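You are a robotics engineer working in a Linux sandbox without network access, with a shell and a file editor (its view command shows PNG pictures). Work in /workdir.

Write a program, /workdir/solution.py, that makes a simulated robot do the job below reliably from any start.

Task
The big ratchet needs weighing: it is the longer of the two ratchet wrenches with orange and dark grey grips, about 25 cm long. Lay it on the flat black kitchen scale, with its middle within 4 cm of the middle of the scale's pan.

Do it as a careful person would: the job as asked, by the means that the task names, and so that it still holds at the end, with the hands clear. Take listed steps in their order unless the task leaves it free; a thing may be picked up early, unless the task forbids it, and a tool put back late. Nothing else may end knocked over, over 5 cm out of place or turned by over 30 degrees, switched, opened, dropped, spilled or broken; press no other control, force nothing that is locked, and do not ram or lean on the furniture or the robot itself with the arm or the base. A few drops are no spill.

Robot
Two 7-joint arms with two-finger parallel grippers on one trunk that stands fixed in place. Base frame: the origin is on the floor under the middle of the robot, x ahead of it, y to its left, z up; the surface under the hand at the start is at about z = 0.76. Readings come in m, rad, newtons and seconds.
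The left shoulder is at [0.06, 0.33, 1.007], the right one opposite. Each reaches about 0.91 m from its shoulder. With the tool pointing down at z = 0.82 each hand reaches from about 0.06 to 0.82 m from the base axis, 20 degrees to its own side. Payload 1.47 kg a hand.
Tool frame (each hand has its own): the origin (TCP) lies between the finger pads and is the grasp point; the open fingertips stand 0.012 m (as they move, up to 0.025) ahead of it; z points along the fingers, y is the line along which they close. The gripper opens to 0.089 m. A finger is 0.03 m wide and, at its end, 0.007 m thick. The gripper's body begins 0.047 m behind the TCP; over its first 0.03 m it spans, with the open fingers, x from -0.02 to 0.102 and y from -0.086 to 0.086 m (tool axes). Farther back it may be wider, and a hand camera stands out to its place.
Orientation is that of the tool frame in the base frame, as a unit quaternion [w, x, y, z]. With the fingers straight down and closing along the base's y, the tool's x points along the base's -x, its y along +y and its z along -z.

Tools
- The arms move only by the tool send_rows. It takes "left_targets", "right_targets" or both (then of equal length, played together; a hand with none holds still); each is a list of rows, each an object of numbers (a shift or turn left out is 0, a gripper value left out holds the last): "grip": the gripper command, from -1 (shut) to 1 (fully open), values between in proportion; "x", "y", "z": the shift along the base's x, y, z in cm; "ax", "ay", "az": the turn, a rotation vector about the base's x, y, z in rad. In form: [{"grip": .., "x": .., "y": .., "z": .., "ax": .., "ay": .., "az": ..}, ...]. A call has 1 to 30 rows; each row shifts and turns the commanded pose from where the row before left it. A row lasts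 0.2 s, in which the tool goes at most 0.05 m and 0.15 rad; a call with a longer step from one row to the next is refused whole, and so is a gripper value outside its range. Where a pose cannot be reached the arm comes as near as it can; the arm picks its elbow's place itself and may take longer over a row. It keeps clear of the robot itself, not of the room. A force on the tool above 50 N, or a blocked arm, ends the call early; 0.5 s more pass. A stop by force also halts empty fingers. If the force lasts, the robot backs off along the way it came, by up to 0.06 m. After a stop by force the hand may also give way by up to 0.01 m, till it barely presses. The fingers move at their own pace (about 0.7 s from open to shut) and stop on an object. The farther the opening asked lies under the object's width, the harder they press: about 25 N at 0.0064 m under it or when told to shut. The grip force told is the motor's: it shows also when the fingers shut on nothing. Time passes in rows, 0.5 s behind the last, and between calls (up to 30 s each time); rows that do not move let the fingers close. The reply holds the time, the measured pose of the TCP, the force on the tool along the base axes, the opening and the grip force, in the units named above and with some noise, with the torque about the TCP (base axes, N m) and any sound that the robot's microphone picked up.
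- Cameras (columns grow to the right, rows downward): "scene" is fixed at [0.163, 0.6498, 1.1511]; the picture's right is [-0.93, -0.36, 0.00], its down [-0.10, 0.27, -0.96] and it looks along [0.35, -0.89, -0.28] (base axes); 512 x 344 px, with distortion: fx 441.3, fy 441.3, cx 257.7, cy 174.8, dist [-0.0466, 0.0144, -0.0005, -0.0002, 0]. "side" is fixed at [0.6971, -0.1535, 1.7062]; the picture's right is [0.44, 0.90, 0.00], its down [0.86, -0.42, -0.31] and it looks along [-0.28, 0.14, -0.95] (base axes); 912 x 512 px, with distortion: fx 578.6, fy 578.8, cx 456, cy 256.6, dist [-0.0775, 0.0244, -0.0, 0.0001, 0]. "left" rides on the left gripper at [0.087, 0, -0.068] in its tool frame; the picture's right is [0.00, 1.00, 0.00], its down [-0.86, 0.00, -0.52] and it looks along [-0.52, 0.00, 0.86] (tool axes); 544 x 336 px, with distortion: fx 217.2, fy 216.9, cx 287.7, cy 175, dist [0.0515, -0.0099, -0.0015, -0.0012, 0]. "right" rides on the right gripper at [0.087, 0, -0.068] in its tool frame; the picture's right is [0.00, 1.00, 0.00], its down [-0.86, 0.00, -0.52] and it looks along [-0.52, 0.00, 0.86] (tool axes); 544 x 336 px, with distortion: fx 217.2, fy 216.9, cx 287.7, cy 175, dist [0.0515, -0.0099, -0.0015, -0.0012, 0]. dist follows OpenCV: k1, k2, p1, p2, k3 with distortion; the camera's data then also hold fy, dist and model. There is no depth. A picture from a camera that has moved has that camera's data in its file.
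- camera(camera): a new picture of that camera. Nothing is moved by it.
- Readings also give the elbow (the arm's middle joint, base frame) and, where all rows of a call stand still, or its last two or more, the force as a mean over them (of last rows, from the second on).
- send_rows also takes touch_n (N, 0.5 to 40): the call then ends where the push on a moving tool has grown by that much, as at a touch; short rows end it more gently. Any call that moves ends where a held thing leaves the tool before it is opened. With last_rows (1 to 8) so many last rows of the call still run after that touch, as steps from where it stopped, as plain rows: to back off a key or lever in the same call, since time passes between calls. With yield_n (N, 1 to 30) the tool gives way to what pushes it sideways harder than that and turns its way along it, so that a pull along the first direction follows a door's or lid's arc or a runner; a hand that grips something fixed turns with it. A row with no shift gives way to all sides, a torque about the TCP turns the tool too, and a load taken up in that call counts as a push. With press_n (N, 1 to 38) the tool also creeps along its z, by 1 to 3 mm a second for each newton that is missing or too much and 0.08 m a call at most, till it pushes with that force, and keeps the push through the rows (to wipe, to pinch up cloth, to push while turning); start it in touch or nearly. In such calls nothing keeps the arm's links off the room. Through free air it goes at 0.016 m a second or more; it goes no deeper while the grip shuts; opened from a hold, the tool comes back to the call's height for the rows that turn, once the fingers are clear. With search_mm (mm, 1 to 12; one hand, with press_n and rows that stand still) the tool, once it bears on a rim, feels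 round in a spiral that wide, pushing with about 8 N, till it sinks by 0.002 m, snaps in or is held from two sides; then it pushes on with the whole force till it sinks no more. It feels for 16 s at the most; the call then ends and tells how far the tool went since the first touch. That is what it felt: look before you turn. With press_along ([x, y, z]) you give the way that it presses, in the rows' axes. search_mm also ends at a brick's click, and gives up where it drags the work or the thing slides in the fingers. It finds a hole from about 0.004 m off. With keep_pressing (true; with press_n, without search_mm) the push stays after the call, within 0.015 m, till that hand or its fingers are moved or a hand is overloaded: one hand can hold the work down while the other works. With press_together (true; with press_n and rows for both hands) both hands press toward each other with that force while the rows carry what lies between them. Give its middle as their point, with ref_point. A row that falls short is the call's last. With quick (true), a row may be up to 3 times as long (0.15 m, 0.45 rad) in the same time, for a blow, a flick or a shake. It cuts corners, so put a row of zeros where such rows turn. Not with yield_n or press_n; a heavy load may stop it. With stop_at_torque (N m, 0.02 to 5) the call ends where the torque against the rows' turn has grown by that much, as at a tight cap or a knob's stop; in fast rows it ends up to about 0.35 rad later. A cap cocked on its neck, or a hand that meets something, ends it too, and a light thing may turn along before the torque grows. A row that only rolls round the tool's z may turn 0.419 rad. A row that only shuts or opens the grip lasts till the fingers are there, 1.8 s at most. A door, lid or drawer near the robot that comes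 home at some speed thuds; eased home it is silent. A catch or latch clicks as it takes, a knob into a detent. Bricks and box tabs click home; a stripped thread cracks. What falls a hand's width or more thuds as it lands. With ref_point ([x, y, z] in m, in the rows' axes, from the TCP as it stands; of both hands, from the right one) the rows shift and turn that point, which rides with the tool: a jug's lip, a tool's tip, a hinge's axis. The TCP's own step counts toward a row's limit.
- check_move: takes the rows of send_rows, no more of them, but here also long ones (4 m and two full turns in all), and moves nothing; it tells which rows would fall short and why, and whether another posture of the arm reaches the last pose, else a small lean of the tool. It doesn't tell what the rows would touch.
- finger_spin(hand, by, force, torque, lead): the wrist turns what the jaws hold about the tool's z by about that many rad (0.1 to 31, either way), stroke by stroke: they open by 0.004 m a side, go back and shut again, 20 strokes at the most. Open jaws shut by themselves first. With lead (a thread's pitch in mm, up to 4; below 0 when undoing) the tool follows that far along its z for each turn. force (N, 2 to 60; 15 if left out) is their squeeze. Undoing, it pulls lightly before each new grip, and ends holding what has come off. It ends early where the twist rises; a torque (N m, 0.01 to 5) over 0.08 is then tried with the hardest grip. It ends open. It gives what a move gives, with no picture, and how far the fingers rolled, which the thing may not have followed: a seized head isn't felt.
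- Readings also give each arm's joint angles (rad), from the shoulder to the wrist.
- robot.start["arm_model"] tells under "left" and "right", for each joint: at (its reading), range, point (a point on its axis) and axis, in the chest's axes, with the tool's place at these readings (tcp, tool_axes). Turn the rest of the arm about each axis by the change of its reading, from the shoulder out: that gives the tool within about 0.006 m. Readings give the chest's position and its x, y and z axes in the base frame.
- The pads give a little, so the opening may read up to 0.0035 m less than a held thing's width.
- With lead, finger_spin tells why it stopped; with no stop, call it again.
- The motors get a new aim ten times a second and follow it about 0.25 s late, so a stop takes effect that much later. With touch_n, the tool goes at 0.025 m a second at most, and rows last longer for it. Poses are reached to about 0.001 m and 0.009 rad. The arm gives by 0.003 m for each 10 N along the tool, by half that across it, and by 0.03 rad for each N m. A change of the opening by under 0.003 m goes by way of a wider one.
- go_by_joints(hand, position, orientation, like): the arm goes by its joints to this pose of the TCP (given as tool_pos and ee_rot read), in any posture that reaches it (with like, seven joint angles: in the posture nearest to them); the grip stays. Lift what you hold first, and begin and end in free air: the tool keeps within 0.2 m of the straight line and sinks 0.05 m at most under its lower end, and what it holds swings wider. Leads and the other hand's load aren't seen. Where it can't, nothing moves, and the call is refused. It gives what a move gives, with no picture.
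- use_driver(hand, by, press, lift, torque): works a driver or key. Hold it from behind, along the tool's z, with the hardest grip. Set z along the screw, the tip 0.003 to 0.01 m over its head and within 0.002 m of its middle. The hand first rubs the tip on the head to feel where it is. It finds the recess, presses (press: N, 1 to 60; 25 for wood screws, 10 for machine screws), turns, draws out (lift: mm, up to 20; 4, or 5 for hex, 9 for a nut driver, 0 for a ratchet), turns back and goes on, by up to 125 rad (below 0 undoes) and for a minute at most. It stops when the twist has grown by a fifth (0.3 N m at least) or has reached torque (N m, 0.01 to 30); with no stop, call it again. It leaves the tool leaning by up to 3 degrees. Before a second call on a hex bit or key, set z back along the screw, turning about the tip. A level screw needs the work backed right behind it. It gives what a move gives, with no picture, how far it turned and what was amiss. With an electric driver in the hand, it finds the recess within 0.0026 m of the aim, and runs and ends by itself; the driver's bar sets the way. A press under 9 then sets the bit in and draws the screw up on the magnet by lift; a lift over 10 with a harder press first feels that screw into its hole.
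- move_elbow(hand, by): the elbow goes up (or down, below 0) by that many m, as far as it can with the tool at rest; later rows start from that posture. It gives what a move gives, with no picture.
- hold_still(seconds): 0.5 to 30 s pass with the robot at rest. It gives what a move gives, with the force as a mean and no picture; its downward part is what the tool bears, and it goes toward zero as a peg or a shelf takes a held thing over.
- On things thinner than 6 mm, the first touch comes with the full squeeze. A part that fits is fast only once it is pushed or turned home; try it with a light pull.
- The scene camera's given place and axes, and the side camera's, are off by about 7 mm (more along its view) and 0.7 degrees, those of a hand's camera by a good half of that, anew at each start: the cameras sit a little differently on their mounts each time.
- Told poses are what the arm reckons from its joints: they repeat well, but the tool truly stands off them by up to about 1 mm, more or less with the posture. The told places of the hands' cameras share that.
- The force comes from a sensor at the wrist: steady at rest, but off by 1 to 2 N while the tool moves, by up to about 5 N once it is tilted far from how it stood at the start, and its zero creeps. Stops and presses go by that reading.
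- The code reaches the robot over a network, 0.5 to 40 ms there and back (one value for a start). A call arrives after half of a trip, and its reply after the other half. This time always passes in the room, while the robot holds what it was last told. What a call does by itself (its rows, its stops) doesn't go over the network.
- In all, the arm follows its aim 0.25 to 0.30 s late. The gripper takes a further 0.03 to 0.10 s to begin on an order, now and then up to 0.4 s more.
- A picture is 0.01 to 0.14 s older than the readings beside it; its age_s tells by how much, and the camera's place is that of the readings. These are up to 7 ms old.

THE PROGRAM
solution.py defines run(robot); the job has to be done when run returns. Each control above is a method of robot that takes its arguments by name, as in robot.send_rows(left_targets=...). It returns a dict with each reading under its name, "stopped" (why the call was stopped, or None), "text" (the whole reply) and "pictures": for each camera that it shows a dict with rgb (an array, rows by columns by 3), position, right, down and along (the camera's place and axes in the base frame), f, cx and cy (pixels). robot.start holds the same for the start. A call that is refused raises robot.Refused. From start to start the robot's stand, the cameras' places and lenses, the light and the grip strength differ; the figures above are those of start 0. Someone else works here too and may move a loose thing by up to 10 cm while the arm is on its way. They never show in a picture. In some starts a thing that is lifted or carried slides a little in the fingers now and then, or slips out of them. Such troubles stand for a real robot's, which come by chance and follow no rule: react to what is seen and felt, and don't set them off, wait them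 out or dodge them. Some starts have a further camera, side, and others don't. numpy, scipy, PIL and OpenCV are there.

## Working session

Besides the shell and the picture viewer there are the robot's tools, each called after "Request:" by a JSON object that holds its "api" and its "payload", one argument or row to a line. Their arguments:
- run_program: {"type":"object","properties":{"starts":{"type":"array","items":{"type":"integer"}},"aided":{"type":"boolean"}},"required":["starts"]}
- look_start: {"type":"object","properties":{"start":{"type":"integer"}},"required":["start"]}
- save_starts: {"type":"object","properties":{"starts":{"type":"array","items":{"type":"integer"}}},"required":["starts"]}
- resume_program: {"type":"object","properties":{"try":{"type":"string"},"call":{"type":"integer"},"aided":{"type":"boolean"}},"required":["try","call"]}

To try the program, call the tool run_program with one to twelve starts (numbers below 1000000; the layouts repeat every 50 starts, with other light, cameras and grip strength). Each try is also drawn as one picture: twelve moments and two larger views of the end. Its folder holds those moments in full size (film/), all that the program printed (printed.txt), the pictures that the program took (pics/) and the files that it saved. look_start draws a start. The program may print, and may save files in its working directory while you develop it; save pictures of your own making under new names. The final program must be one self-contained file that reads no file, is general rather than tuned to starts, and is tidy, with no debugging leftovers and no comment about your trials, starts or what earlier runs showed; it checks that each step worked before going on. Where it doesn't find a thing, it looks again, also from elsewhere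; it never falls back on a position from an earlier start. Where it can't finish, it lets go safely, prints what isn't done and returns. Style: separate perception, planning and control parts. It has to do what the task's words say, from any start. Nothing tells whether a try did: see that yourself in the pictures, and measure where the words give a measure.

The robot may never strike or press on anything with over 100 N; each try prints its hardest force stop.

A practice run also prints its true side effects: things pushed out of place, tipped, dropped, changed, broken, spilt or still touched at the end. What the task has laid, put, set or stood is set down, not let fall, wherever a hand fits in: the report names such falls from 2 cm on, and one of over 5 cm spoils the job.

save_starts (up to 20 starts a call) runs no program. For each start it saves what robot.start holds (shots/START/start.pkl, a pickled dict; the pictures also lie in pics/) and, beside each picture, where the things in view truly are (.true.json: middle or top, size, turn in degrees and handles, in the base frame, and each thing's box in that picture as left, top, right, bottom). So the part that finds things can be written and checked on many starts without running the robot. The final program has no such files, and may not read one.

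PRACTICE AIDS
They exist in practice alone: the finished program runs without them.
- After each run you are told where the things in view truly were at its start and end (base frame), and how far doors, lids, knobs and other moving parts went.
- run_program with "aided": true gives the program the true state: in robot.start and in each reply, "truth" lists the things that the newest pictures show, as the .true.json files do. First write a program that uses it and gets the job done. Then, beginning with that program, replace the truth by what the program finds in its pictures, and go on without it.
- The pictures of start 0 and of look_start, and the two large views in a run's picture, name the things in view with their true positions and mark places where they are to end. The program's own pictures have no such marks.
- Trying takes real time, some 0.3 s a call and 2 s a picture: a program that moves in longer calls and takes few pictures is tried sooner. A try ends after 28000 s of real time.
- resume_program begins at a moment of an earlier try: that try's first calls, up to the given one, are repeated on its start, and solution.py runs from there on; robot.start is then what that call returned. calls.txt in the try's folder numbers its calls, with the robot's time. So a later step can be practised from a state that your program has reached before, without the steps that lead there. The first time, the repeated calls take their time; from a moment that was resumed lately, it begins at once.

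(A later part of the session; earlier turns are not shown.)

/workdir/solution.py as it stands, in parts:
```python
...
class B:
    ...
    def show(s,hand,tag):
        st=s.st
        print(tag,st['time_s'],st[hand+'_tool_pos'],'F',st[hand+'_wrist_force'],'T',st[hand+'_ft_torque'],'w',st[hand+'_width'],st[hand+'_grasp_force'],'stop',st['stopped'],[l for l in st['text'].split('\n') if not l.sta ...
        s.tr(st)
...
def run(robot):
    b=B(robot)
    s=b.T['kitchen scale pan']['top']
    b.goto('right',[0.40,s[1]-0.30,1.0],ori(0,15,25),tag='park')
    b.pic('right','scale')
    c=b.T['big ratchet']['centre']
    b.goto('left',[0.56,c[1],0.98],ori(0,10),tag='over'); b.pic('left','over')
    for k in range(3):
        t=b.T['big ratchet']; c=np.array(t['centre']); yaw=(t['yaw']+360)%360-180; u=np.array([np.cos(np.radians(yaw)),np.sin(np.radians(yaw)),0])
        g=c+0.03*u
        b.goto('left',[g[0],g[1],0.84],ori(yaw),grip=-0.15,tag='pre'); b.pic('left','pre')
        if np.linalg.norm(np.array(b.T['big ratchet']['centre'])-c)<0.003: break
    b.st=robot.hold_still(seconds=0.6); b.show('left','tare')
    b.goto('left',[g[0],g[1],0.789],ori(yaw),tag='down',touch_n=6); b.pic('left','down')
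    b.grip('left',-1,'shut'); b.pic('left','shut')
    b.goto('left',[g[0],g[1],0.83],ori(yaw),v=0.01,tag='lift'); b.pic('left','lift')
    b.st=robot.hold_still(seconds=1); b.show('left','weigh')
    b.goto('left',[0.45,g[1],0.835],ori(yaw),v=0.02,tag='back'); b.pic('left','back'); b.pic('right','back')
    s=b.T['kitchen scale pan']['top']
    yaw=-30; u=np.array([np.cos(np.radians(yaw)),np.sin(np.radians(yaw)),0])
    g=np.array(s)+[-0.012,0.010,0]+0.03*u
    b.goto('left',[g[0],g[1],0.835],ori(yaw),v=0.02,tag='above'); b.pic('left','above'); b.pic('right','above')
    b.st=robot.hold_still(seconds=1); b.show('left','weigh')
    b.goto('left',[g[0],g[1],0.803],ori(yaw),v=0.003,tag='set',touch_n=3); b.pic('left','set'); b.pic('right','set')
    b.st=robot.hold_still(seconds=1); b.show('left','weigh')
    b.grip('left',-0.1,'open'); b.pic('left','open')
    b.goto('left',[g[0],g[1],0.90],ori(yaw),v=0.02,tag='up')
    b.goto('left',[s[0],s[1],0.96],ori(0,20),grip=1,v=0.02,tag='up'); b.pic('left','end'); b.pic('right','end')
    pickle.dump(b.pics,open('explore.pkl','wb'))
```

View /workdir/dev/z.png

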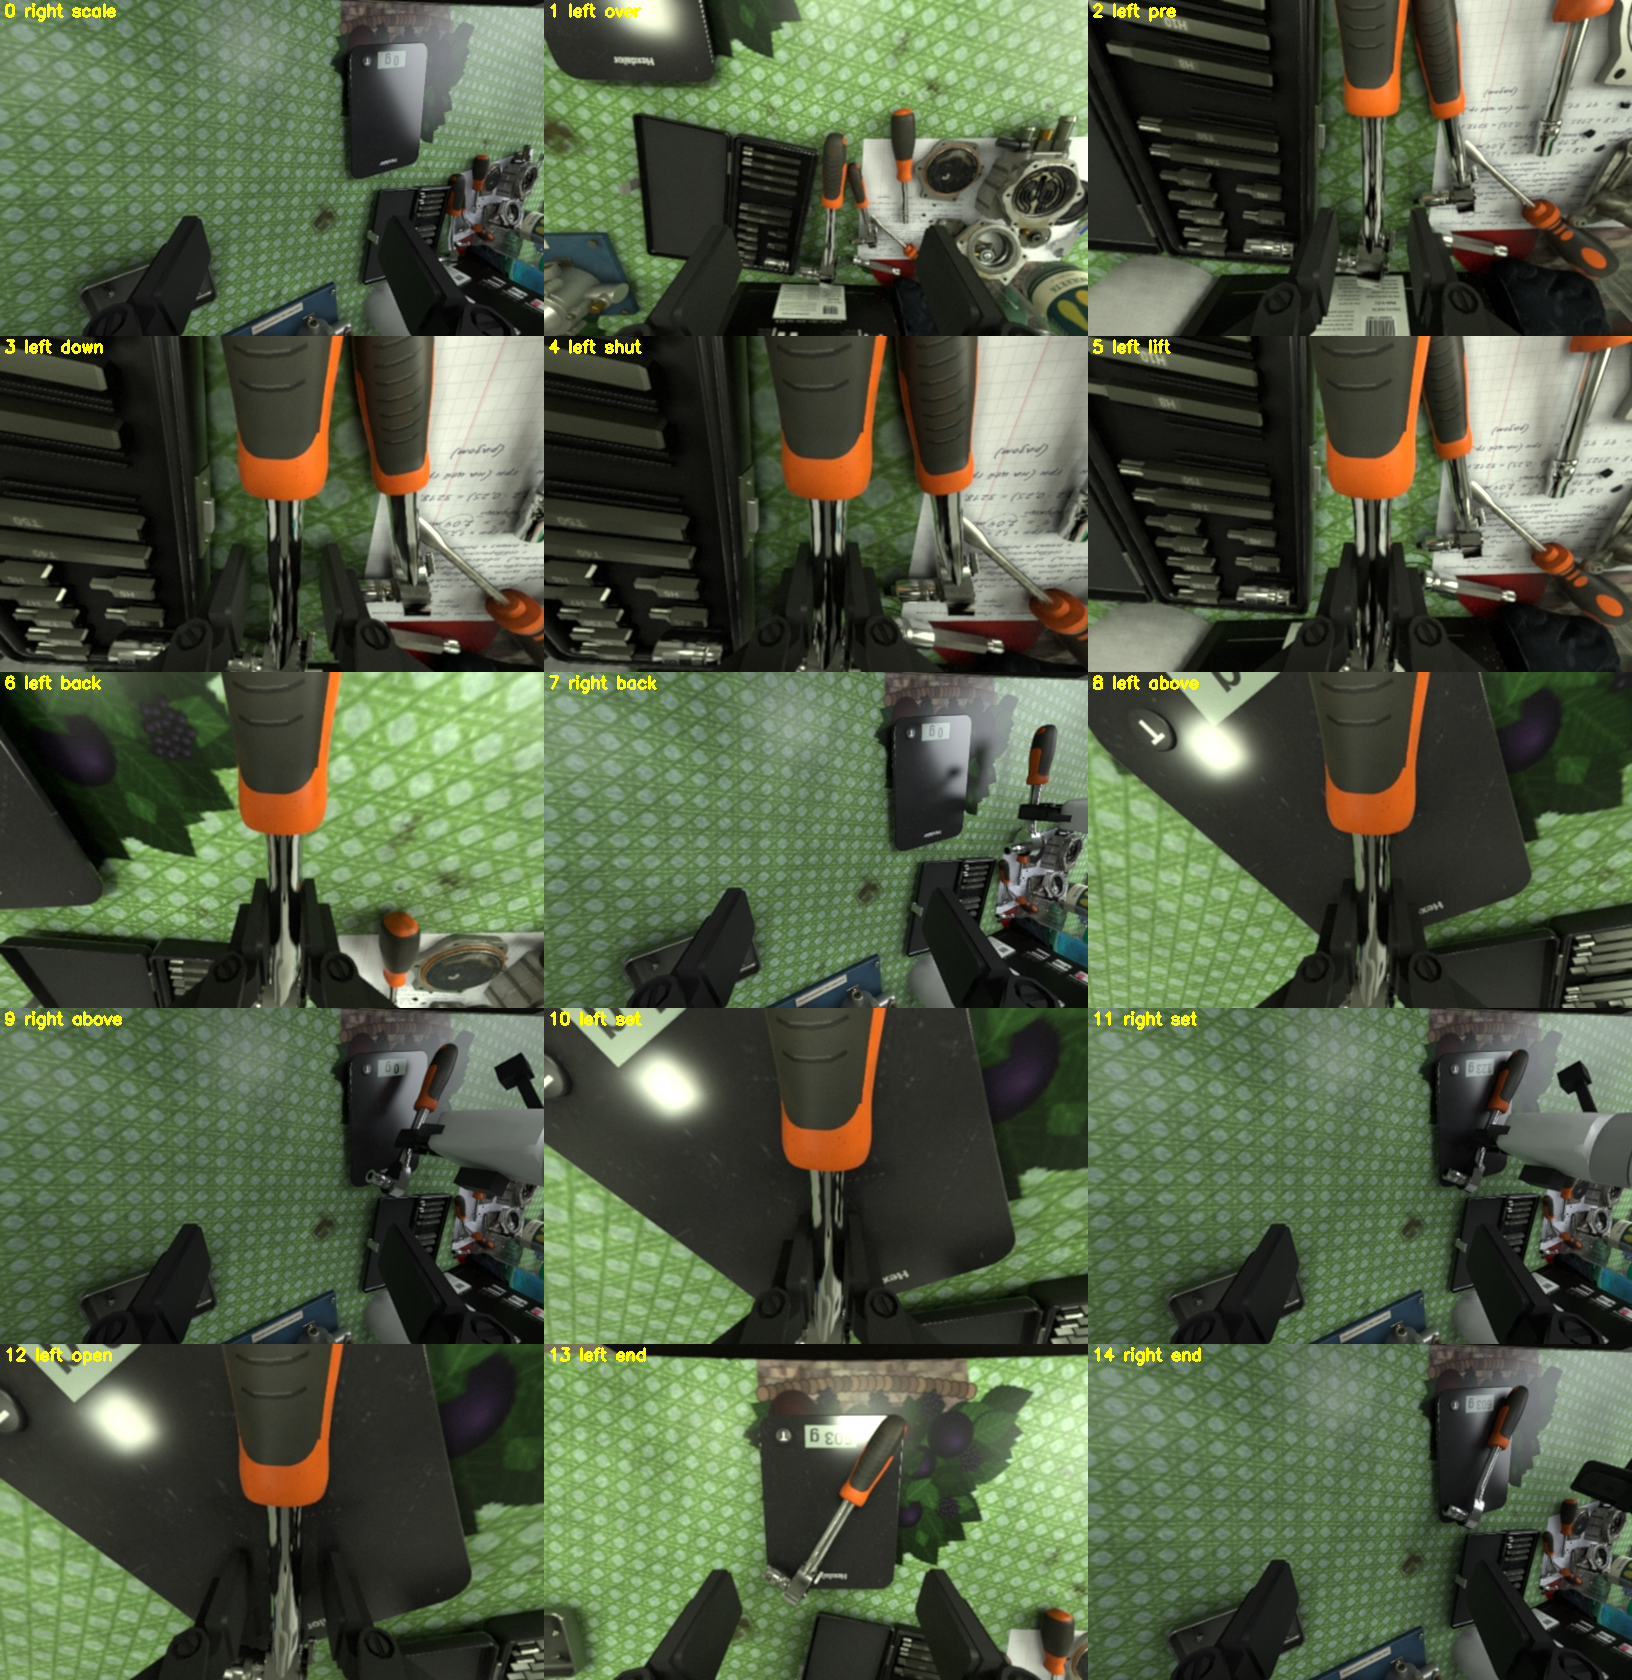

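```bash
cd /workdir; python3 - <<'E'
s=open('solution.py').read()
s=s.replace("g=c+0.03*u","g=c+0.015*u").replace("[-0.012,0.010,0]+0.03*u","[-0.016,0.012,0]+0.015*u").replace("grip=-0.15","grip=-0.25")
s=s.replace("if not l.startswith(('left_','right_','chest','time_s'))","if not l.startswith(('left','right','chest','time_s','stopped'))").replace("'stop',st['stopped']","'stop',(st['stopped'] or '')[:70]")
open('solution.py','w').write(s)
E
```

```text
(no output)
```

Request:
{"api": "run_program", "payload": {
  "starts": [1,2,3,4,5,6,7,8,9,10,11,12],
  "aided": true
}}

```text
start 1: the program ran to its end; ended at 35 s after 31 calls; force stops 0; side effects: none; picture: runs/004_start1/film.png
truly, at the start (base frame, m): big ratchet middle [0.663, 0.156, 0.778], turned 177.0 degrees; kitchen scale pan top [0.388, -0.06, 0.778], turned -90.0 degrees; spinner handle middle [0.585, 0.256, 0.772], turned 100.0 degrees; worn sealing ring middle [0.592, 0.322, 0.769], turned -90.0 degrees; reducer cover middle [0.596, 0.321, 0.766], turned -90.0 degrees; long spline bit middle [0.568, 0.078, 0.774], turned -102.0 degrees; small ratchet middle [0.649, 0.204, 0.771], turned -164.0 degrees; kitchen scale middle [0.37, -0.06, 0.769], turned -90.0 degrees; kitchen scale tare button middle [0.284, -0.115, 0.779], slid to -0.0 (shut 0.0, open 0.002); long spline bit middle [0.583, 0.075, 0.774], turned -102.0 degrees; reducer body middle [0.597, 0.412, 0.783], turned -90.0 degrees; long hex bit middle [0.598, 0.073, 0.774], turned -102.0 degrees; small socket middle [0.667, 0.269, 0.766], turned 100.0 degrees; long hex bit middle [0.614, 0.069, 0.774], turned -102.0 degrees; small ratchet reverse lever middle [0.689, 0.224, 0.774], turned to 25.0 degrees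 (shut -25.0, open 25.0); sheet of squared paper middle [0.652, 0.366, 0.76], its own corners [[0.549, 0.531, 0.76], [0.549, 0.201, 0.76], [0.755, 0.201, 0.76], [0.755, 0.531, 0.76]], 100% lying open
truly, at the end (base frame, m): big ratchet middle [0.373, -0.048, 0.796], turned 150.0 degrees; kitchen scale pan top [0.388, -0.06, 0.778], turned -90.0 degrees; big ratchet reverse lever middle [0.449, -0.077, 0.8], turned to 25.0 degrees (shut -25.0, open 25.0); big ratchet release button middle [0.47, -0.091, 0.801], slid to -0.0 (shut 0.0, open 0.003); large socket middle [0.45, -0.126, 0.793], turned 150.0 degrees; kitchen scale middle [0.37, -0.06, 0.769], turned -90.0 degrees; kitchen scale tare button middle [0.284, -0.115, 0.779], slid to -0.0 (shut 0.0, open 0.002); loose bolt middle [0.537, -0.437, 0.768], turned 68.0 degrees; bit case catch middle [0.606, -0.105, 0.785], turned to -0.0 degrees (shut 0.0, open 25.0); loose bolt middle [0.53, -0.463, 0.768], turned -21.0 degrees; long spline bit middle [0.568, 0.078, 0.774], turned -102.0 degrees; long spline bit middle [0.583, 0.075, 0.774], turned -102.0 degrees; loose bolt middle [0.562, -0.473, 0.768], turned 13.0 degrees; loose bolt middle [0.586, -0.438, 0.768], turned -86.0 degrees; bit case lid middle [0.632, -0.048, 0.772], turned to 180.0 degrees (shut 0.0, open 180.0); bolt tray middle [0.56, -0.48, 0.77], turned -88.0 degrees
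truly, parts that move: kitchen scale tare button slides from 0 (shut) to 2 (open) mm: -0 at the start, -0 to -0 on the way, -0 at the end; small ratchet reverse lever turns from -25 (shut) to 25 (open) degrees: 25 at the start, 25 to 25 on the way, 25 at the end; small ratchet release button slides from 0 (shut) to 3 (open) mm: -0 at the start, -0 to -0 on the way, -0 at the end; big ratchet reverse lever turns from -25 (shut) to 25 (open) degrees: 25 at the start, 25 to 25 on the way, 25 at the end; big ratchet release button slides from 0 (shut) to 3 (open) mm: -0 at the start, -0 to -0 on the way, -0 at the end; small ratchet drive turns from 0 (shut) to 360 (open) degrees: 0 at the start, 0 to 0 on the way, 0 at the end; bit case catch turns from 0 (shut) to 25 (open) degrees: -0 at the start, -0 to -0 on the way, -0 at the end; bit case lid turns from 0 (shut) to 180 (open) degrees: 180 at the start, 180 to 180 on the way, 180 at the end
   TRUTH big ratchet [0.663, 0.156, 0.778] 177.0 101
   TRUTH spinner handle [0.585, 0.256, 0.772] 100.0 94
   TRUTH small ratchet [0.649, 0.204, 0.771] -164.0 101
   TRUTH kitchen scale [0.37, -0.06, 0.769] -90.0 0
park 2.8 [0.4002, -0.3596, 0.9995] F [0.8, 0.0, 0.3] T [0.0, 0.11, 0.06] w 0.0887 0.1 stop  []
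over 5.0 [0.5601, 0.1562, 0.9802] F [-0.4, 0.2, 0.1] T [-0.03, -0.07, 0.0] w 0.0887 0.1 stop  []
   TRUTH bit case [0.657, 0.066, 0.77] -102.0 0
pre 7.4 [0.678, 0.1558, 0.84] F [0.0, 0.3, 0.1] T [-0.05, -0.01, 0.0] w 0.0336 0.0 stop  []
tare 8.6 [0.6779, 0.1558, 0.8401] F [0.0, 0.2, 0.0] T [-0.03, 0.01, 0.0] w 0.0336 0.0 stop  []
down 11.6 [0.6778, 0.1552, 0.7891] F [0.0, 0.3, 0.1] T [-0.04, -0.01, 0.0] w 0.0336 0.0 stop  []
shut 13.2 [0.6778, 0.1555, 0.7892] F [-0.6, 1.2, 0.2] T [0.0, -0.08, 0.05] w 0.0159 28.1 stop  []
lift 15.2 [0.6776, 0.1545, 0.8296] F [0.2, 0.2, -6.1] T [0.0, -0.03, 0.0] w 0.0159 27.8 stop  []
   TRUTH big ratchet [0.663, 0.155, 0.819] 177.0 102
weigh 16.7 [0.6776, 0.1545, 0.8296] F [0.2, 0.2, -6.0] T [-0.01, -0.04, 0.0] w 0.0159 27.7 stop  []
back 20.1 [0.4495, 0.1555, 0.8353] F [0.0, 0.4, -5.9] T [-0.04, -0.07, 0.0] w 0.0159 27.3 stop  []
   TRUTH big ratchet [0.434, 0.156, 0.824] 177.0 102
above 23.5 [0.3847, -0.0557, 0.835] F [-0.1, 0.3, -5.9] T [-0.05, -0.07, 0.0] w 0.0159 28.0 stop  []
   TRUTH big ratchet [0.371, -0.048, 0.824] 150.0 101
weigh 25.1 [0.3848, -0.0556, 0.835] F [0.1, 0.3, -6.0] T [-0.05, -0.05, 0.0] w 0.0159 27.5 stop  []
set 28.0 [0.3851, -0.0552, 0.8072] F [-0.1, 0.3, -5.1] T [0.0, -0.02, -0.01] w 0.0159 28.0 stop stopped in row 12 (left hand): the force on the tool changed by as muc []
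   TRUTH big ratchet [0.372, -0.048, 0.796] 150.0 102
weigh 29.6 [0.3853, -0.0554, 0.8074] F [-0.2, 0.1, -6.0] T [-0.04, -0.09, 0.0] w 0.0159 27.6 stop  []
open 30.9 [0.3852, -0.0554, 0.8073] F [0.0, 0.2, 0.0] T [-0.03, 0.0, 0.0] w 0.0397 0.1 stop  []
   TRUTH big ratchet [0.373, -0.048, 0.796] 150.0 101
up 32.9 [0.3853, -0.0557, 0.8993] F [0.0, 0.1, -0.2] T [-0.01, -0.01, 0.0] w 0.0397 0.0 stop  []
up 35.3 [0.3884, -0.0602, 0.9608] F [-0.7, 0.5, 0.3] T [-0.07, -0.12, 0.02] w 0.0887 0.2 stop  []

start 2: the program ran to its end; ended at 35 s after 31 calls; force stops 0; side effects: none; picture: runs/004_start2/film.png
truly, at the start (base frame, m): big ratchet middle [0.663, 0.106, 0.778], turned 177.0 degrees; kitchen scale pan top [0.388, -0.11, 0.778], turned -90.0 degrees; kitchen scale middle [0.37, -0.11, 0.769], turned -90.0 degrees; kitchen scale tare button middle [0.284, -0.165, 0.779], slid to -0.0 (shut 0.0, open 0.002); spinner handle middle [0.585, 0.206, 0.772], turned 100.0 degrees; bit case catch middle [0.606, -0.155, 0.785], turned to -0.0 degrees (shut 0.0, open 25.0); worn sealing ring middle [0.592, 0.272, 0.769], turned -90.0 degrees; reducer cover middle [0.596, 0.271, 0.766], turned -90.0 degrees; reducer body middle [0.597, 0.362, 0.783], turned -90.0 degrees; long spline bit middle [0.568, 0.028, 0.774], turned -102.0 degrees; small ratchet middle [0.649, 0.154, 0.771], turned -164.0 degrees; bit case lid middle [0.632, -0.098, 0.772], turned to 180.0 degrees (shut 0.0, open 180.0); long spline bit middle [0.583, 0.025, 0.774], turned -102.0 degrees; small socket middle [0.667, 0.219, 0.766], turned 100.0 degrees; long hex bit middle [0.598, 0.023, 0.774], turned -102.0 degrees; sheet of squared paper middle [0.652, 0.316, 0.76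], its own corners [[0.549, 0.481, 0.76], [0.549, 0.151, 0.76], [0.755, 0.151, 0.76], [0.755, 0.481, 0.76]], 100% lying open
truly, at the end (base frame, m): big ratchet middle [0.371, -0.097, 0.796], turned 150.0 degrees; kitchen scale pan top [0.388, -0.11, 0.778], turned -90.0 degrees; big ratchet reverse lever middle [0.448, -0.125, 0.8], turned to 25.0 degrees (shut -25.0, open 25.0); big ratchet release button middle [0.469, -0.139, 0.801], slid to -0.0 (shut 0.0, open 0.003); large socket middle [0.449, -0.174, 0.793], turned 150.0 degrees; kitchen scale middle [0.37, -0.11, 0.769], turned -90.0 degrees; kitchen scale tare button middle [0.284, -0.165, 0.779], slid to -0.0 (shut 0.0, open 0.002); loose bolt middle [0.537, -0.487, 0.768], turned 68.0 degrees; bit case catch middle [0.606, -0.155, 0.785], turned to -0.0 degrees (shut 0.0, open 25.0); loose bolt middle [0.53, -0.513, 0.768], turned -21.0 degrees; long spline bit middle [0.568, 0.028, 0.774], turned -102.0 degrees; long spline bit middle [0.583, 0.025, 0.774], turned -102.0 degrees; loose bolt middle [0.562, -0.523, 0.768], turned 13.0 degrees; loose bolt middle [0.586, -0.488, 0.768], turned -86.0 degrees; bit case lid middle [0.632, -0.098, 0.772], turned to 180.0 degrees (shut 0.0, open 180.0); bolt tray middle [0.56, -0.53, 0.77], turned -88.0 degrees
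truly, parts that move: kitchen scale tare button slides from 0 (shut) to 2 (open) mm: -0 at the start, -0 to -0 on the way, -0 at the end; bit case catch turns from 0 (shut) to 25 (open) degrees: -0 at the start, -0 to -0 on the way, -0 at the end; bit case lid turns from 0 (shut) to 180 (open) degrees: 180 at the start, 180 to 180 on the way, 180 at the end; test pump slides from 0 (shut) to 55 (open) mm: -0 at the start, -0 to -0 on the way, -0 at the end; vent valve turns from 0 (shut) to 90 (open) degrees: 0 at the start, 0 to 0 on the way, 0 at the end; small ratchet reverse lever turns from -25 (shut) to 25 (open) degrees: 25 at the start, 25 to 25 on the way, 25 at the end; big ratchet reverse lever turns from -25 (shut) to 25 (open) degrees: 25 at the start, 25 to 25 on the way, 25 at the end; big ratchet release button slides from 0 (shut) to 3 (open) mm: -0 at the start, -0 to -0 on the way, -0 at the end
   TRUTH big ratchet [0.663, 0.106, 0.778] 177.0 101
   TRUTH kitchen scale [0.37, -0.11, 0.769] -90.0 0
   TRUTH spinner handle [0.585, 0.206, 0.772] 100.0 94
   TRUTH small ratchet [0.649, 0.154, 0.771] -164.0 101
park 2.6 [0.4004, -0.4093, 0.9998] F [-0.4, -0.5, 0.4] T [0.02, -0.05, -0.05] w 0.0889 0.0 stop  []
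over 5.2 [0.5607, 0.1059, 0.9791] F [0.0, 0.3, -0.2] T [-0.04, -0.01, 0.0] w 0.0889 0.0 stop  []
   TRUTH bit case [0.656, 0.016, 0.77] -102.0 0
pre 7.5 [0.678, 0.1057, 0.8399] F [0.2, -0.2, -0.2] T [0.03, 0.03, 0.0] w 0.0341 0.1 stop  []
tare 8.7 [0.678, 0.1057, 0.8401] F [0.3, -0.3, -0.2] T [0.04, 0.04, 0.0] w 0.0341 0.1 stop  []
down 11.7 [0.6773, 0.106, 0.7895] F [0.1, 0.1, -0.2] T [0.0, 0.01, 0.0] w 0.0341 0.1 stop  []
shut 13.2 [0.6783, 0.1048, 0.7899] F [-0.8, -0.8, 1.3] T [-0.05, 0.08, -0.03] w 0.0161 28.2 stop  []
lift 15.2 [0.6776, 0.1058, 0.8292] F [-0.2, -0.1, -6.1] T [0.02, -0.1, -0.01] w 0.0161 27.7 stop  []
   TRUTH big ratchet [0.662, 0.107, 0.816] 177.0 104
weigh 16.8 [0.6776, 0.1058, 0.8292] F [-0.1, -0.1, -6.2] T [0.03, -0.08, 0.0] w 0.0161 28.3 stop  []
back 20.1 [0.4496, 0.1059, 0.8353] F [0.0, -0.3, -6.0] T [0.06, -0.07, -0.01] w 0.0161 27.9 stop  []
   TRUTH big ratchet [0.433, 0.107, 0.817] 177.0 105
above 23.6 [0.3847, -0.1053, 0.8351] F [0.0, 0.0, -6.0] T [-0.03, -0.06, 0.0] w 0.0161 27.9 stop  []
   TRUTH big ratchet [0.371, -0.097, 0.817] 150.0 105
weigh 25.1 [0.3847, -0.1053, 0.8351] F [0.2, 0.0, -5.9] T [-0.02, -0.05, 0.0] w 0.0161 27.8 stop  []
set 27.5 [0.3853, -0.1057, 0.8157] F [0.3, -0.5, -5.0] T [-0.09, -0.13, 0.0] w 0.0161 28.3 stop stopped in row 9 (left hand): the force on the tool changed by as much []
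   TRUTH big ratchet [0.371, -0.097, 0.797] 150.0 104
weigh 29.1 [0.3852, -0.1054, 0.8157] F [-0.1, -0.2, -6.1] T [0.01, -0.07, 0.0] w 0.0161 27.8 stop  []
open 30.5 [0.3852, -0.1054, 0.8157] F [0.3, -0.1, 0.1] T [0.02, 0.05, 0.0] w 0.0396 0.2 stop  []
   TRUTH big ratchet [0.371, -0.097, 0.796] 150.0 101
up 32.5 [0.3851, -0.105, 0.9003] F [0.2, -0.3, -0.3] T [0.04, 0.04, 0.0] w 0.0396 0.0 stop  []
up 34.8 [0.3874, -0.1104, 0.96] F [-0.1, 0.0, -0.2] T [-0.01, -0.02, -0.01] w 0.0889 0.1 stop  []

start 3: the program ran to its end; ended at 35 s after 31 calls; force stops 0; side effects: none; picture: runs/004_start3/film.png
truly, at the start (base frame, m): big ratchet middle [0.663, 0.056, 0.778], turned 177.0 degrees; kitchen scale pan top [0.388, -0.16, 0.778], turned -90.0 degrees; spinner handle middle [0.585, 0.156, 0.772], turned 100.0 degrees; worn sealing ring middle [0.592, 0.222, 0.769], turned -90.0 degrees; reducer cover middle [0.596, 0.221, 0.766], turned -90.0 degrees; kitchen scale middle [0.37, -0.16, 0.769], turned -90.0 degrees; long spline bit middle [0.568, -0.022, 0.774], turned -102.0 degrees; small ratchet middle [0.649, 0.104, 0.771], turned -164.0 degrees; long spline bit middle [0.583, -0.025, 0.774], turned -102.0 degrees; kitchen scale tare button middle [0.284, -0.215, 0.779], slid to -0.0 (shut 0.0, open 0.002); long hex bit middle [0.598, -0.027, 0.774], turned -102.0 degrees; small socket middle [0.667, 0.169, 0.766], turned 100.0 degrees; reducer body middle [0.597, 0.312, 0.783], turned -90.0 degrees; long hex bit middle [0.614, -0.031, 0.774], turned -102.0 degrees; bit case catch middle [0.606, -0.205, 0.785], turned to -0.0 degrees (shut 0.0, open 25.0); small ratchet reverse lever middle [0.689, 0.124, 0.774], turned to 25.0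 degrees (shut -25.0, open 25.0)
truly, at the end (base frame, m): big ratchet middle [0.372, -0.149, 0.796], turned 150.0 degrees; kitchen scale pan top [0.388, -0.16, 0.778], turned -90.0 degrees; big ratchet reverse lever middle [0.448, -0.178, 0.8], turned to 25.0 degrees (shut -25.0, open 25.0); big ratchet release button middle [0.469, -0.191, 0.801], slid to -0.0 (shut 0.0, open 0.003); kitchen scale middle [0.37, -0.16, 0.769], turned -90.0 degrees; large socket middle [0.449, -0.226, 0.793], turned 150.0 degrees; kitchen scale tare button middle [0.284, -0.215, 0.779], slid to -0.0 (shut 0.0, open 0.002); loose bolt middle [0.537, -0.537, 0.768], turned 68.0 degrees; bit case catch middle [0.606, -0.205, 0.785], turned to -0.0 degrees (shut 0.0, open 25.0); loose bolt middle [0.53, -0.563, 0.768], turned -21.0 degrees; long spline bit middle [0.568, -0.022, 0.774], turned -102.0 degrees; long spline bit middle [0.583, -0.025, 0.774], turned -102.0 degrees; loose bolt middle [0.562, -0.573, 0.768], turned 13.0 degrees; loose bolt middle [0.586, -0.538, 0.768], turned -86.0 degrees; bit case lid middle [0.632, -0.148, 0.772], turned to 180.0 degrees (shut 0.0, open 180.0); bolt tray middle [0.56, -0.58, 0.77], turned -88.0 degrees
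truly, parts that move: kitchen scale tare button slides from 0 (shut) to 2 (open) mm: -0 at the start, -0 to -0 on the way, -0 at the end; bit case catch turns from 0 (shut) to 25 (open) degrees: -0 at the start, -0 to -0 on the way, -0 at the end; small ratchet reverse lever turns from -25 (shut) to 25 (open) degrees: 25 at the start, 25 to 25 on the way, 25 at the end; big ratchet reverse lever turns from -25 (shut) to 25 (open) degrees: 25 at the start, 25 to 25 on the way, 25 at the end; big ratchet release button slides from 0 (shut) to 3 (open) mm: -0 at the start, -0 to -0 on the way, -0 at the end; small ratchet drive turns from 0 (shut) to 360 (open) degrees: 0 at the start, 0 to 0 on the way, 0 at the end; small ratchet release button slides from 0 (shut) to 3 (open) mm: -0 at the start, -0 to -0 on the way, -0 at the end; bit case lid turns from 0 (shut) to 180 (open) degrees: 180 at the start, 180 to 180 on the way, 180 at the end
   TRUTH big ratchet [0.663, 0.056, 0.778] 177.0 101
   TRUTH spinner handle [0.585, 0.156, 0.772] 100.0 94
   TRUTH kitchen scale [0.37, -0.16, 0.769] -90.0 0
   TRUTH small ratchet [0.649, 0.104, 0.771] -164.0 101
park 3.0 [0.3993, -0.4606, 1.0005] F [0.0, 0.2, -0.1] T [-0.02, 0.0, 0.01] w 0.0888 0.0 stop  []
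over 4.9 [0.5596, 0.0563, 0.9795] F [0.0, 0.0, -0.3] T [-0.01, 0.01, 0.0] w 0.0888 0.1 stop  []
   TRUTH bit case [0.656, -0.034, 0.77] -102.0 0
pre 7.3 [0.6781, 0.0546, 0.8406] F [-0.4, 0.1, -0.1] T [-0.01, -0.06, -0.01] w 0.0336 0.0 stop  []
tare 8.4 [0.678, 0.0546, 0.8407] F [-0.2, -0.3, 0.0] T [0.04, -0.02, 0.0] w 0.0336 0.0 stop  []
down 11.4 [0.6776, 0.0549, 0.7883] F [0.1, 0.2, 0.0] T [-0.03, 0.01, 0.0] w 0.0336 0.1 stop  []
shut 12.9 [0.6777, 0.0552, 0.7886] F [-0.6, 0.3, 0.0] T [-0.01, -0.18, 0.05] w 0.0161 28.1 stop  []
   TRUTH big ratchet [0.663, 0.056, 0.778] 177.0 102
lift 14.9 [0.6787, 0.0554, 0.8296] F [-0.1, 0.0, -6.2] T [0.02, -0.08, 0.0] w 0.0161 28.1 stop  []
   TRUTH big ratchet [0.663, 0.056, 0.819] 177.0 102
weigh 16.4 [0.6787, 0.0554, 0.8297] F [0.1, 0.2, -6.2] T [-0.02, -0.06, 0.0] w 0.0161 27.9 stop  []
back 19.8 [0.449, 0.0559, 0.8347] F [-0.3, 0.0, -6.1] T [0.02, -0.11, 0.0] w 0.0161 28.1 stop  []
   TRUTH big ratchet [0.434, 0.056, 0.824] 177.0 102
above 23.1 [0.3857, -0.156, 0.8347] F [-0.1, 0.0, -5.7] T [-0.02, -0.07, 0.0] w 0.0161 27.5 stop  []
   TRUTH big ratchet [0.372, -0.149, 0.824] 150.0 102
weigh 24.7 [0.3858, -0.1559, 0.8347] F [0.0, 0.0, -5.8] T [-0.03, -0.06, 0.0] w 0.0161 27.4 stop  []
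set 27.5 [0.3845, -0.156, 0.8069] F [-0.1, 0.2, -6.1] T [-0.04, -0.08, -0.01] w 0.0161 28.3 stop stopped in row 12 (left hand): the force on the tool changed by as muc []
   TRUTH big ratchet [0.371, -0.149, 0.796] 150.0 102
weigh 29.1 [0.3847, -0.1562, 0.807] F [0.2, -0.1, -6.0] T [0.0, -0.02, -0.01] w 0.0161 28.0 stop  []
open 30.4 [0.385, -0.1561, 0.8072] F [0.0, 0.1, -0.3] T [-0.01, -0.01, 0.0] w 0.0396 0.1 stop  []
   TRUTH big ratchet [0.372, -0.149, 0.796] 150.0 101
up 32.4 [0.3851, -0.1556, 0.9007] F [-0.1, -0.1, -0.1] T [0.01, -0.02, 0.0] w 0.0396 0.1 stop  []
up 34.7 [0.3878, -0.1599, 0.9596] F [0.1, 0.2, -0.3] T [-0.04, 0.01, 0.01] w 0.0888 0.0 stop  []

start 4: the program ran to its end; ended at 35 s after 31 calls; force stops 0; side effects: none; picture: runs/004_start4/film.png
truly, at the start (base frame, m): big ratchet middle [0.663, 0.156, 0.778], turned 177.0 degrees; kitchen scale pan top [0.388, -0.06, 0.778], turned -90.0 degrees; spinner handle middle [0.585, 0.256, 0.772], turned 100.0 degrees; worn sealing ring middle [0.592, 0.322, 0.769], turned -90.0 degrees; reducer cover middle [0.596, 0.321, 0.766], turned -90.0 degrees; reducer body middle [0.597, 0.412, 0.783], turned -90.0 degrees; kitchen scale middle [0.37, -0.06, 0.769], turned -90.0 degrees; sheet of squared paper middle [0.652, 0.366, 0.76], its own corners [[0.549, 0.531, 0.76], [0.549, 0.201, 0.76], [0.755, 0.201, 0.76], [0.755, 0.531, 0.76]], 100% lying open; kitchen scale tare button middle [0.284, -0.115, 0.779], slid to -0.0 (shut 0.0, open 0.002); small socket middle [0.667, 0.269, 0.766], turned 100.0 degrees; small ratchet middle [0.649, 0.204, 0.771], turned -164.0 degrees; valve housing middle [0.707, 0.365, 0.793], turned -90.0 degrees; small ratchet reverse lever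 middle [0.689, 0.224, 0.774], turned to 25.0 degrees (shut -25.0, open 25.0); worn diaphragm middle [0.647, 0.501, 0.761], turned -90.0 degrees; long spline bit middle [0.568, 0.079, 0.774], turned -102.0 degrees; star bit socket middle [0.712, 0.199, 0.769], turned -164.0 degrees
truly, at the end (base frame, m): big ratchet middle [0.373, -0.048, 0.796], turned 150.0 degrees; kitchen scale pan top [0.388, -0.06, 0.778], turned -90.0 degrees; big ratchet reverse lever middle [0.449, -0.077, 0.8], turned to 25.0 degrees (shut -25.0, open 25.0); big ratchet release button middle [0.47, -0.091, 0.801], slid to -0.0 (shut 0.0, open 0.003); large socket middle [0.45, -0.126, 0.793], turned 150.0 degrees; kitchen scale middle [0.37, -0.06, 0.769], turned -90.0 degrees; kitchen scale tare button middle [0.284, -0.115, 0.779], slid to -0.0 (shut 0.0, open 0.002); loose bolt middle [0.537, -0.437, 0.768], turned 68.0 degrees; bit case catch middle [0.606, -0.105, 0.785], turned to -0.0 degrees (shut 0.0, open 25.0); loose bolt middle [0.531, -0.462, 0.768], turned -21.0 degrees; long spline bit middle [0.568, 0.079, 0.774], turned -102.0 degrees; long spline bit middle [0.583, 0.075, 0.774], turned -102.0 degrees; loose bolt middle [0.562, -0.473, 0.768], turned 13.0 degrees; loose bolt middle [0.586, -0.438, 0.768], turned -86.0 degrees; bit case lid middle [0.632, -0.048, 0.772], turned to 180.0 degrees (shut 0.0, open 180.0); bolt tray middle [0.56, -0.48, 0.77], turned -88.0 degrees
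truly, parts that move: kitchen scale tare button slides from 0 (shut) to 2 (open) mm: -0 at the start, -0 to -0 on the way, -0 at the end; small ratchet reverse lever turns from -25 (shut) to 25 (open) degrees: 25 at the start, 25 to 25 on the way, 25 at the end; big ratchet reverse lever turns from -25 (shut) to 25 (open) degrees: 25 at the start, 25 to 25 on the way, 25 at the end; big ratchet release button slides from 0 (shut) to 3 (open) mm: -0 at the start, -0 to -0 on the way, -0 at the end; small ratchet drive turns from 0 (shut) to 360 (open) degrees: 0 at the start, 0 to 0 on the way, 0 at the end; small ratchet release button slides from 0 (shut) to 3 (open) mm: -0 at the start, -0 to -0 on the way, -0 at the end; bit case catch turns from 0 (shut) to 25 (open) degrees: -0 at the start, -0 to -0 on the way, -0 at the end; bit case lid turns from 0 (shut) to 180 (open) degrees: 180 at the start, 180 to 180 on the way, 180 at the end
   TRUTH big ratchet [0.663, 0.156, 0.778] 177.0 101
   TRUTH spinner handle [0.585, 0.256, 0.772] 100.0 94
   TRUTH kitchen scale [0.37, -0.06, 0.769] -90.0 0
   TRUTH small ratchet [0.649, 0.204, 0.771] -164.0 101
park 2.8 [0.3989, -0.3596, 0.9995] F [0.1, -0.4, -0.4] T [0.06, 0.07, 0.02] w 0.0887 0.1 stop  []
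over 5.2 [0.5598, 0.1563, 0.98] F [0.0, 0.1, 0.2] T [0.0, 0.0, 0.0] w 0.0887 0.1 stop  []
   TRUTH bit case [0.656, 0.066, 0.77] -102.0 0
pre 7.6 [0.6781, 0.1549, 0.8407] F [-0.2, 0.0, -0.1] T [0.0, -0.03, 0.0] w 0.0332 0.2 stop  []
tare 8.7 [0.6781, 0.1549, 0.8408] F [-0.2, 0.3, 0.1] T [-0.05, -0.02, 0.01] w 0.0332 0.0 stop  []
down 11.8 [0.6781, 0.1551, 0.7889] F [-0.2, -0.1, 0.3] T [0.02, -0.03, 0.01] w 0.0332 0.1 stop  []
shut 13.4 [0.6781, 0.155, 0.789] F [-0.7, -0.3, 1.0] T [0.04, -0.05, -0.06] w 0.016 28.3 stop  []
lift 15.4 [0.6777, 0.1558, 0.8293] F [0.0, -0.1, -6.1] T [0.03, -0.07, 0.0] w 0.016 27.8 stop  []
   TRUTH big ratchet [0.662, 0.157, 0.819] 177.0 101
weigh 16.9 [0.6778, 0.156, 0.8292] F [-0.2, -0.1, -6.0] T [0.04, -0.1, 0.0] w 0.016 28.1 stop  []
back 20.3 [0.4496, 0.1544, 0.836] F [-0.1, 0.0, -5.8] T [0.01, -0.08, 0.01] w 0.016 27.6 stop  []
   TRUTH big ratchet [0.434, 0.155, 0.825] 177.0 102
above 23.5 [0.3846, -0.0557, 0.8343] F [-0.1, -0.1, -5.8] T [0.0, -0.09, 0.0] w 0.016 27.3 stop  []
   TRUTH big ratchet [0.371, -0.048, 0.823] 150.0 102
weigh 25.1 [0.3847, -0.0556, 0.8344] F [0.0, 0.0, -5.9] T [-0.02, -0.07, 0.0] w 0.016 28.4 stop  []
   TRUTH big ratchet [0.372, -0.048, 0.824] 150.0 102
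set 28.1 [0.3854, -0.056, 0.8071] F [0.1, 0.1, -4.3] T [0.08, 0.08, -0.02] w 0.016 28.0 stop stopped in row 12 (left hand): the force on the tool changed by as muc []
   TRUTH big ratchet [0.372, -0.048, 0.796] 150.0 102
weigh 29.7 [0.3854, -0.0563, 0.8072] F [-0.2, -0.1, -5.9] T [0.0, -0.09, 0.01] w 0.016 27.6 stop  []
open 31.0 [0.3854, -0.0562, 0.8071] F [-0.2, -0.3, 0.1] T [0.04, -0.03, 0.01] w 0.0396 0.0 stop  []
   TRUTH big ratchet [0.373, -0.048, 0.796] 150.0 101
up 33.0 [0.3848, -0.0559, 0.9003] F [-0.2, -0.2, 0.2] T [0.03, -0.02, 0.01] w 0.0396 0.0 stop  []
up 35.4 [0.3887, -0.0602, 0.9598] F [-0.1, 0.2, 0.3] T [-0.01, -0.02, 0.02] w 0.0887 0.1 stop  []

start 5: the program ran to its end; ended at 35 s after 31 calls; force stops 0; side effects: none; picture: runs/004_start5/film.png
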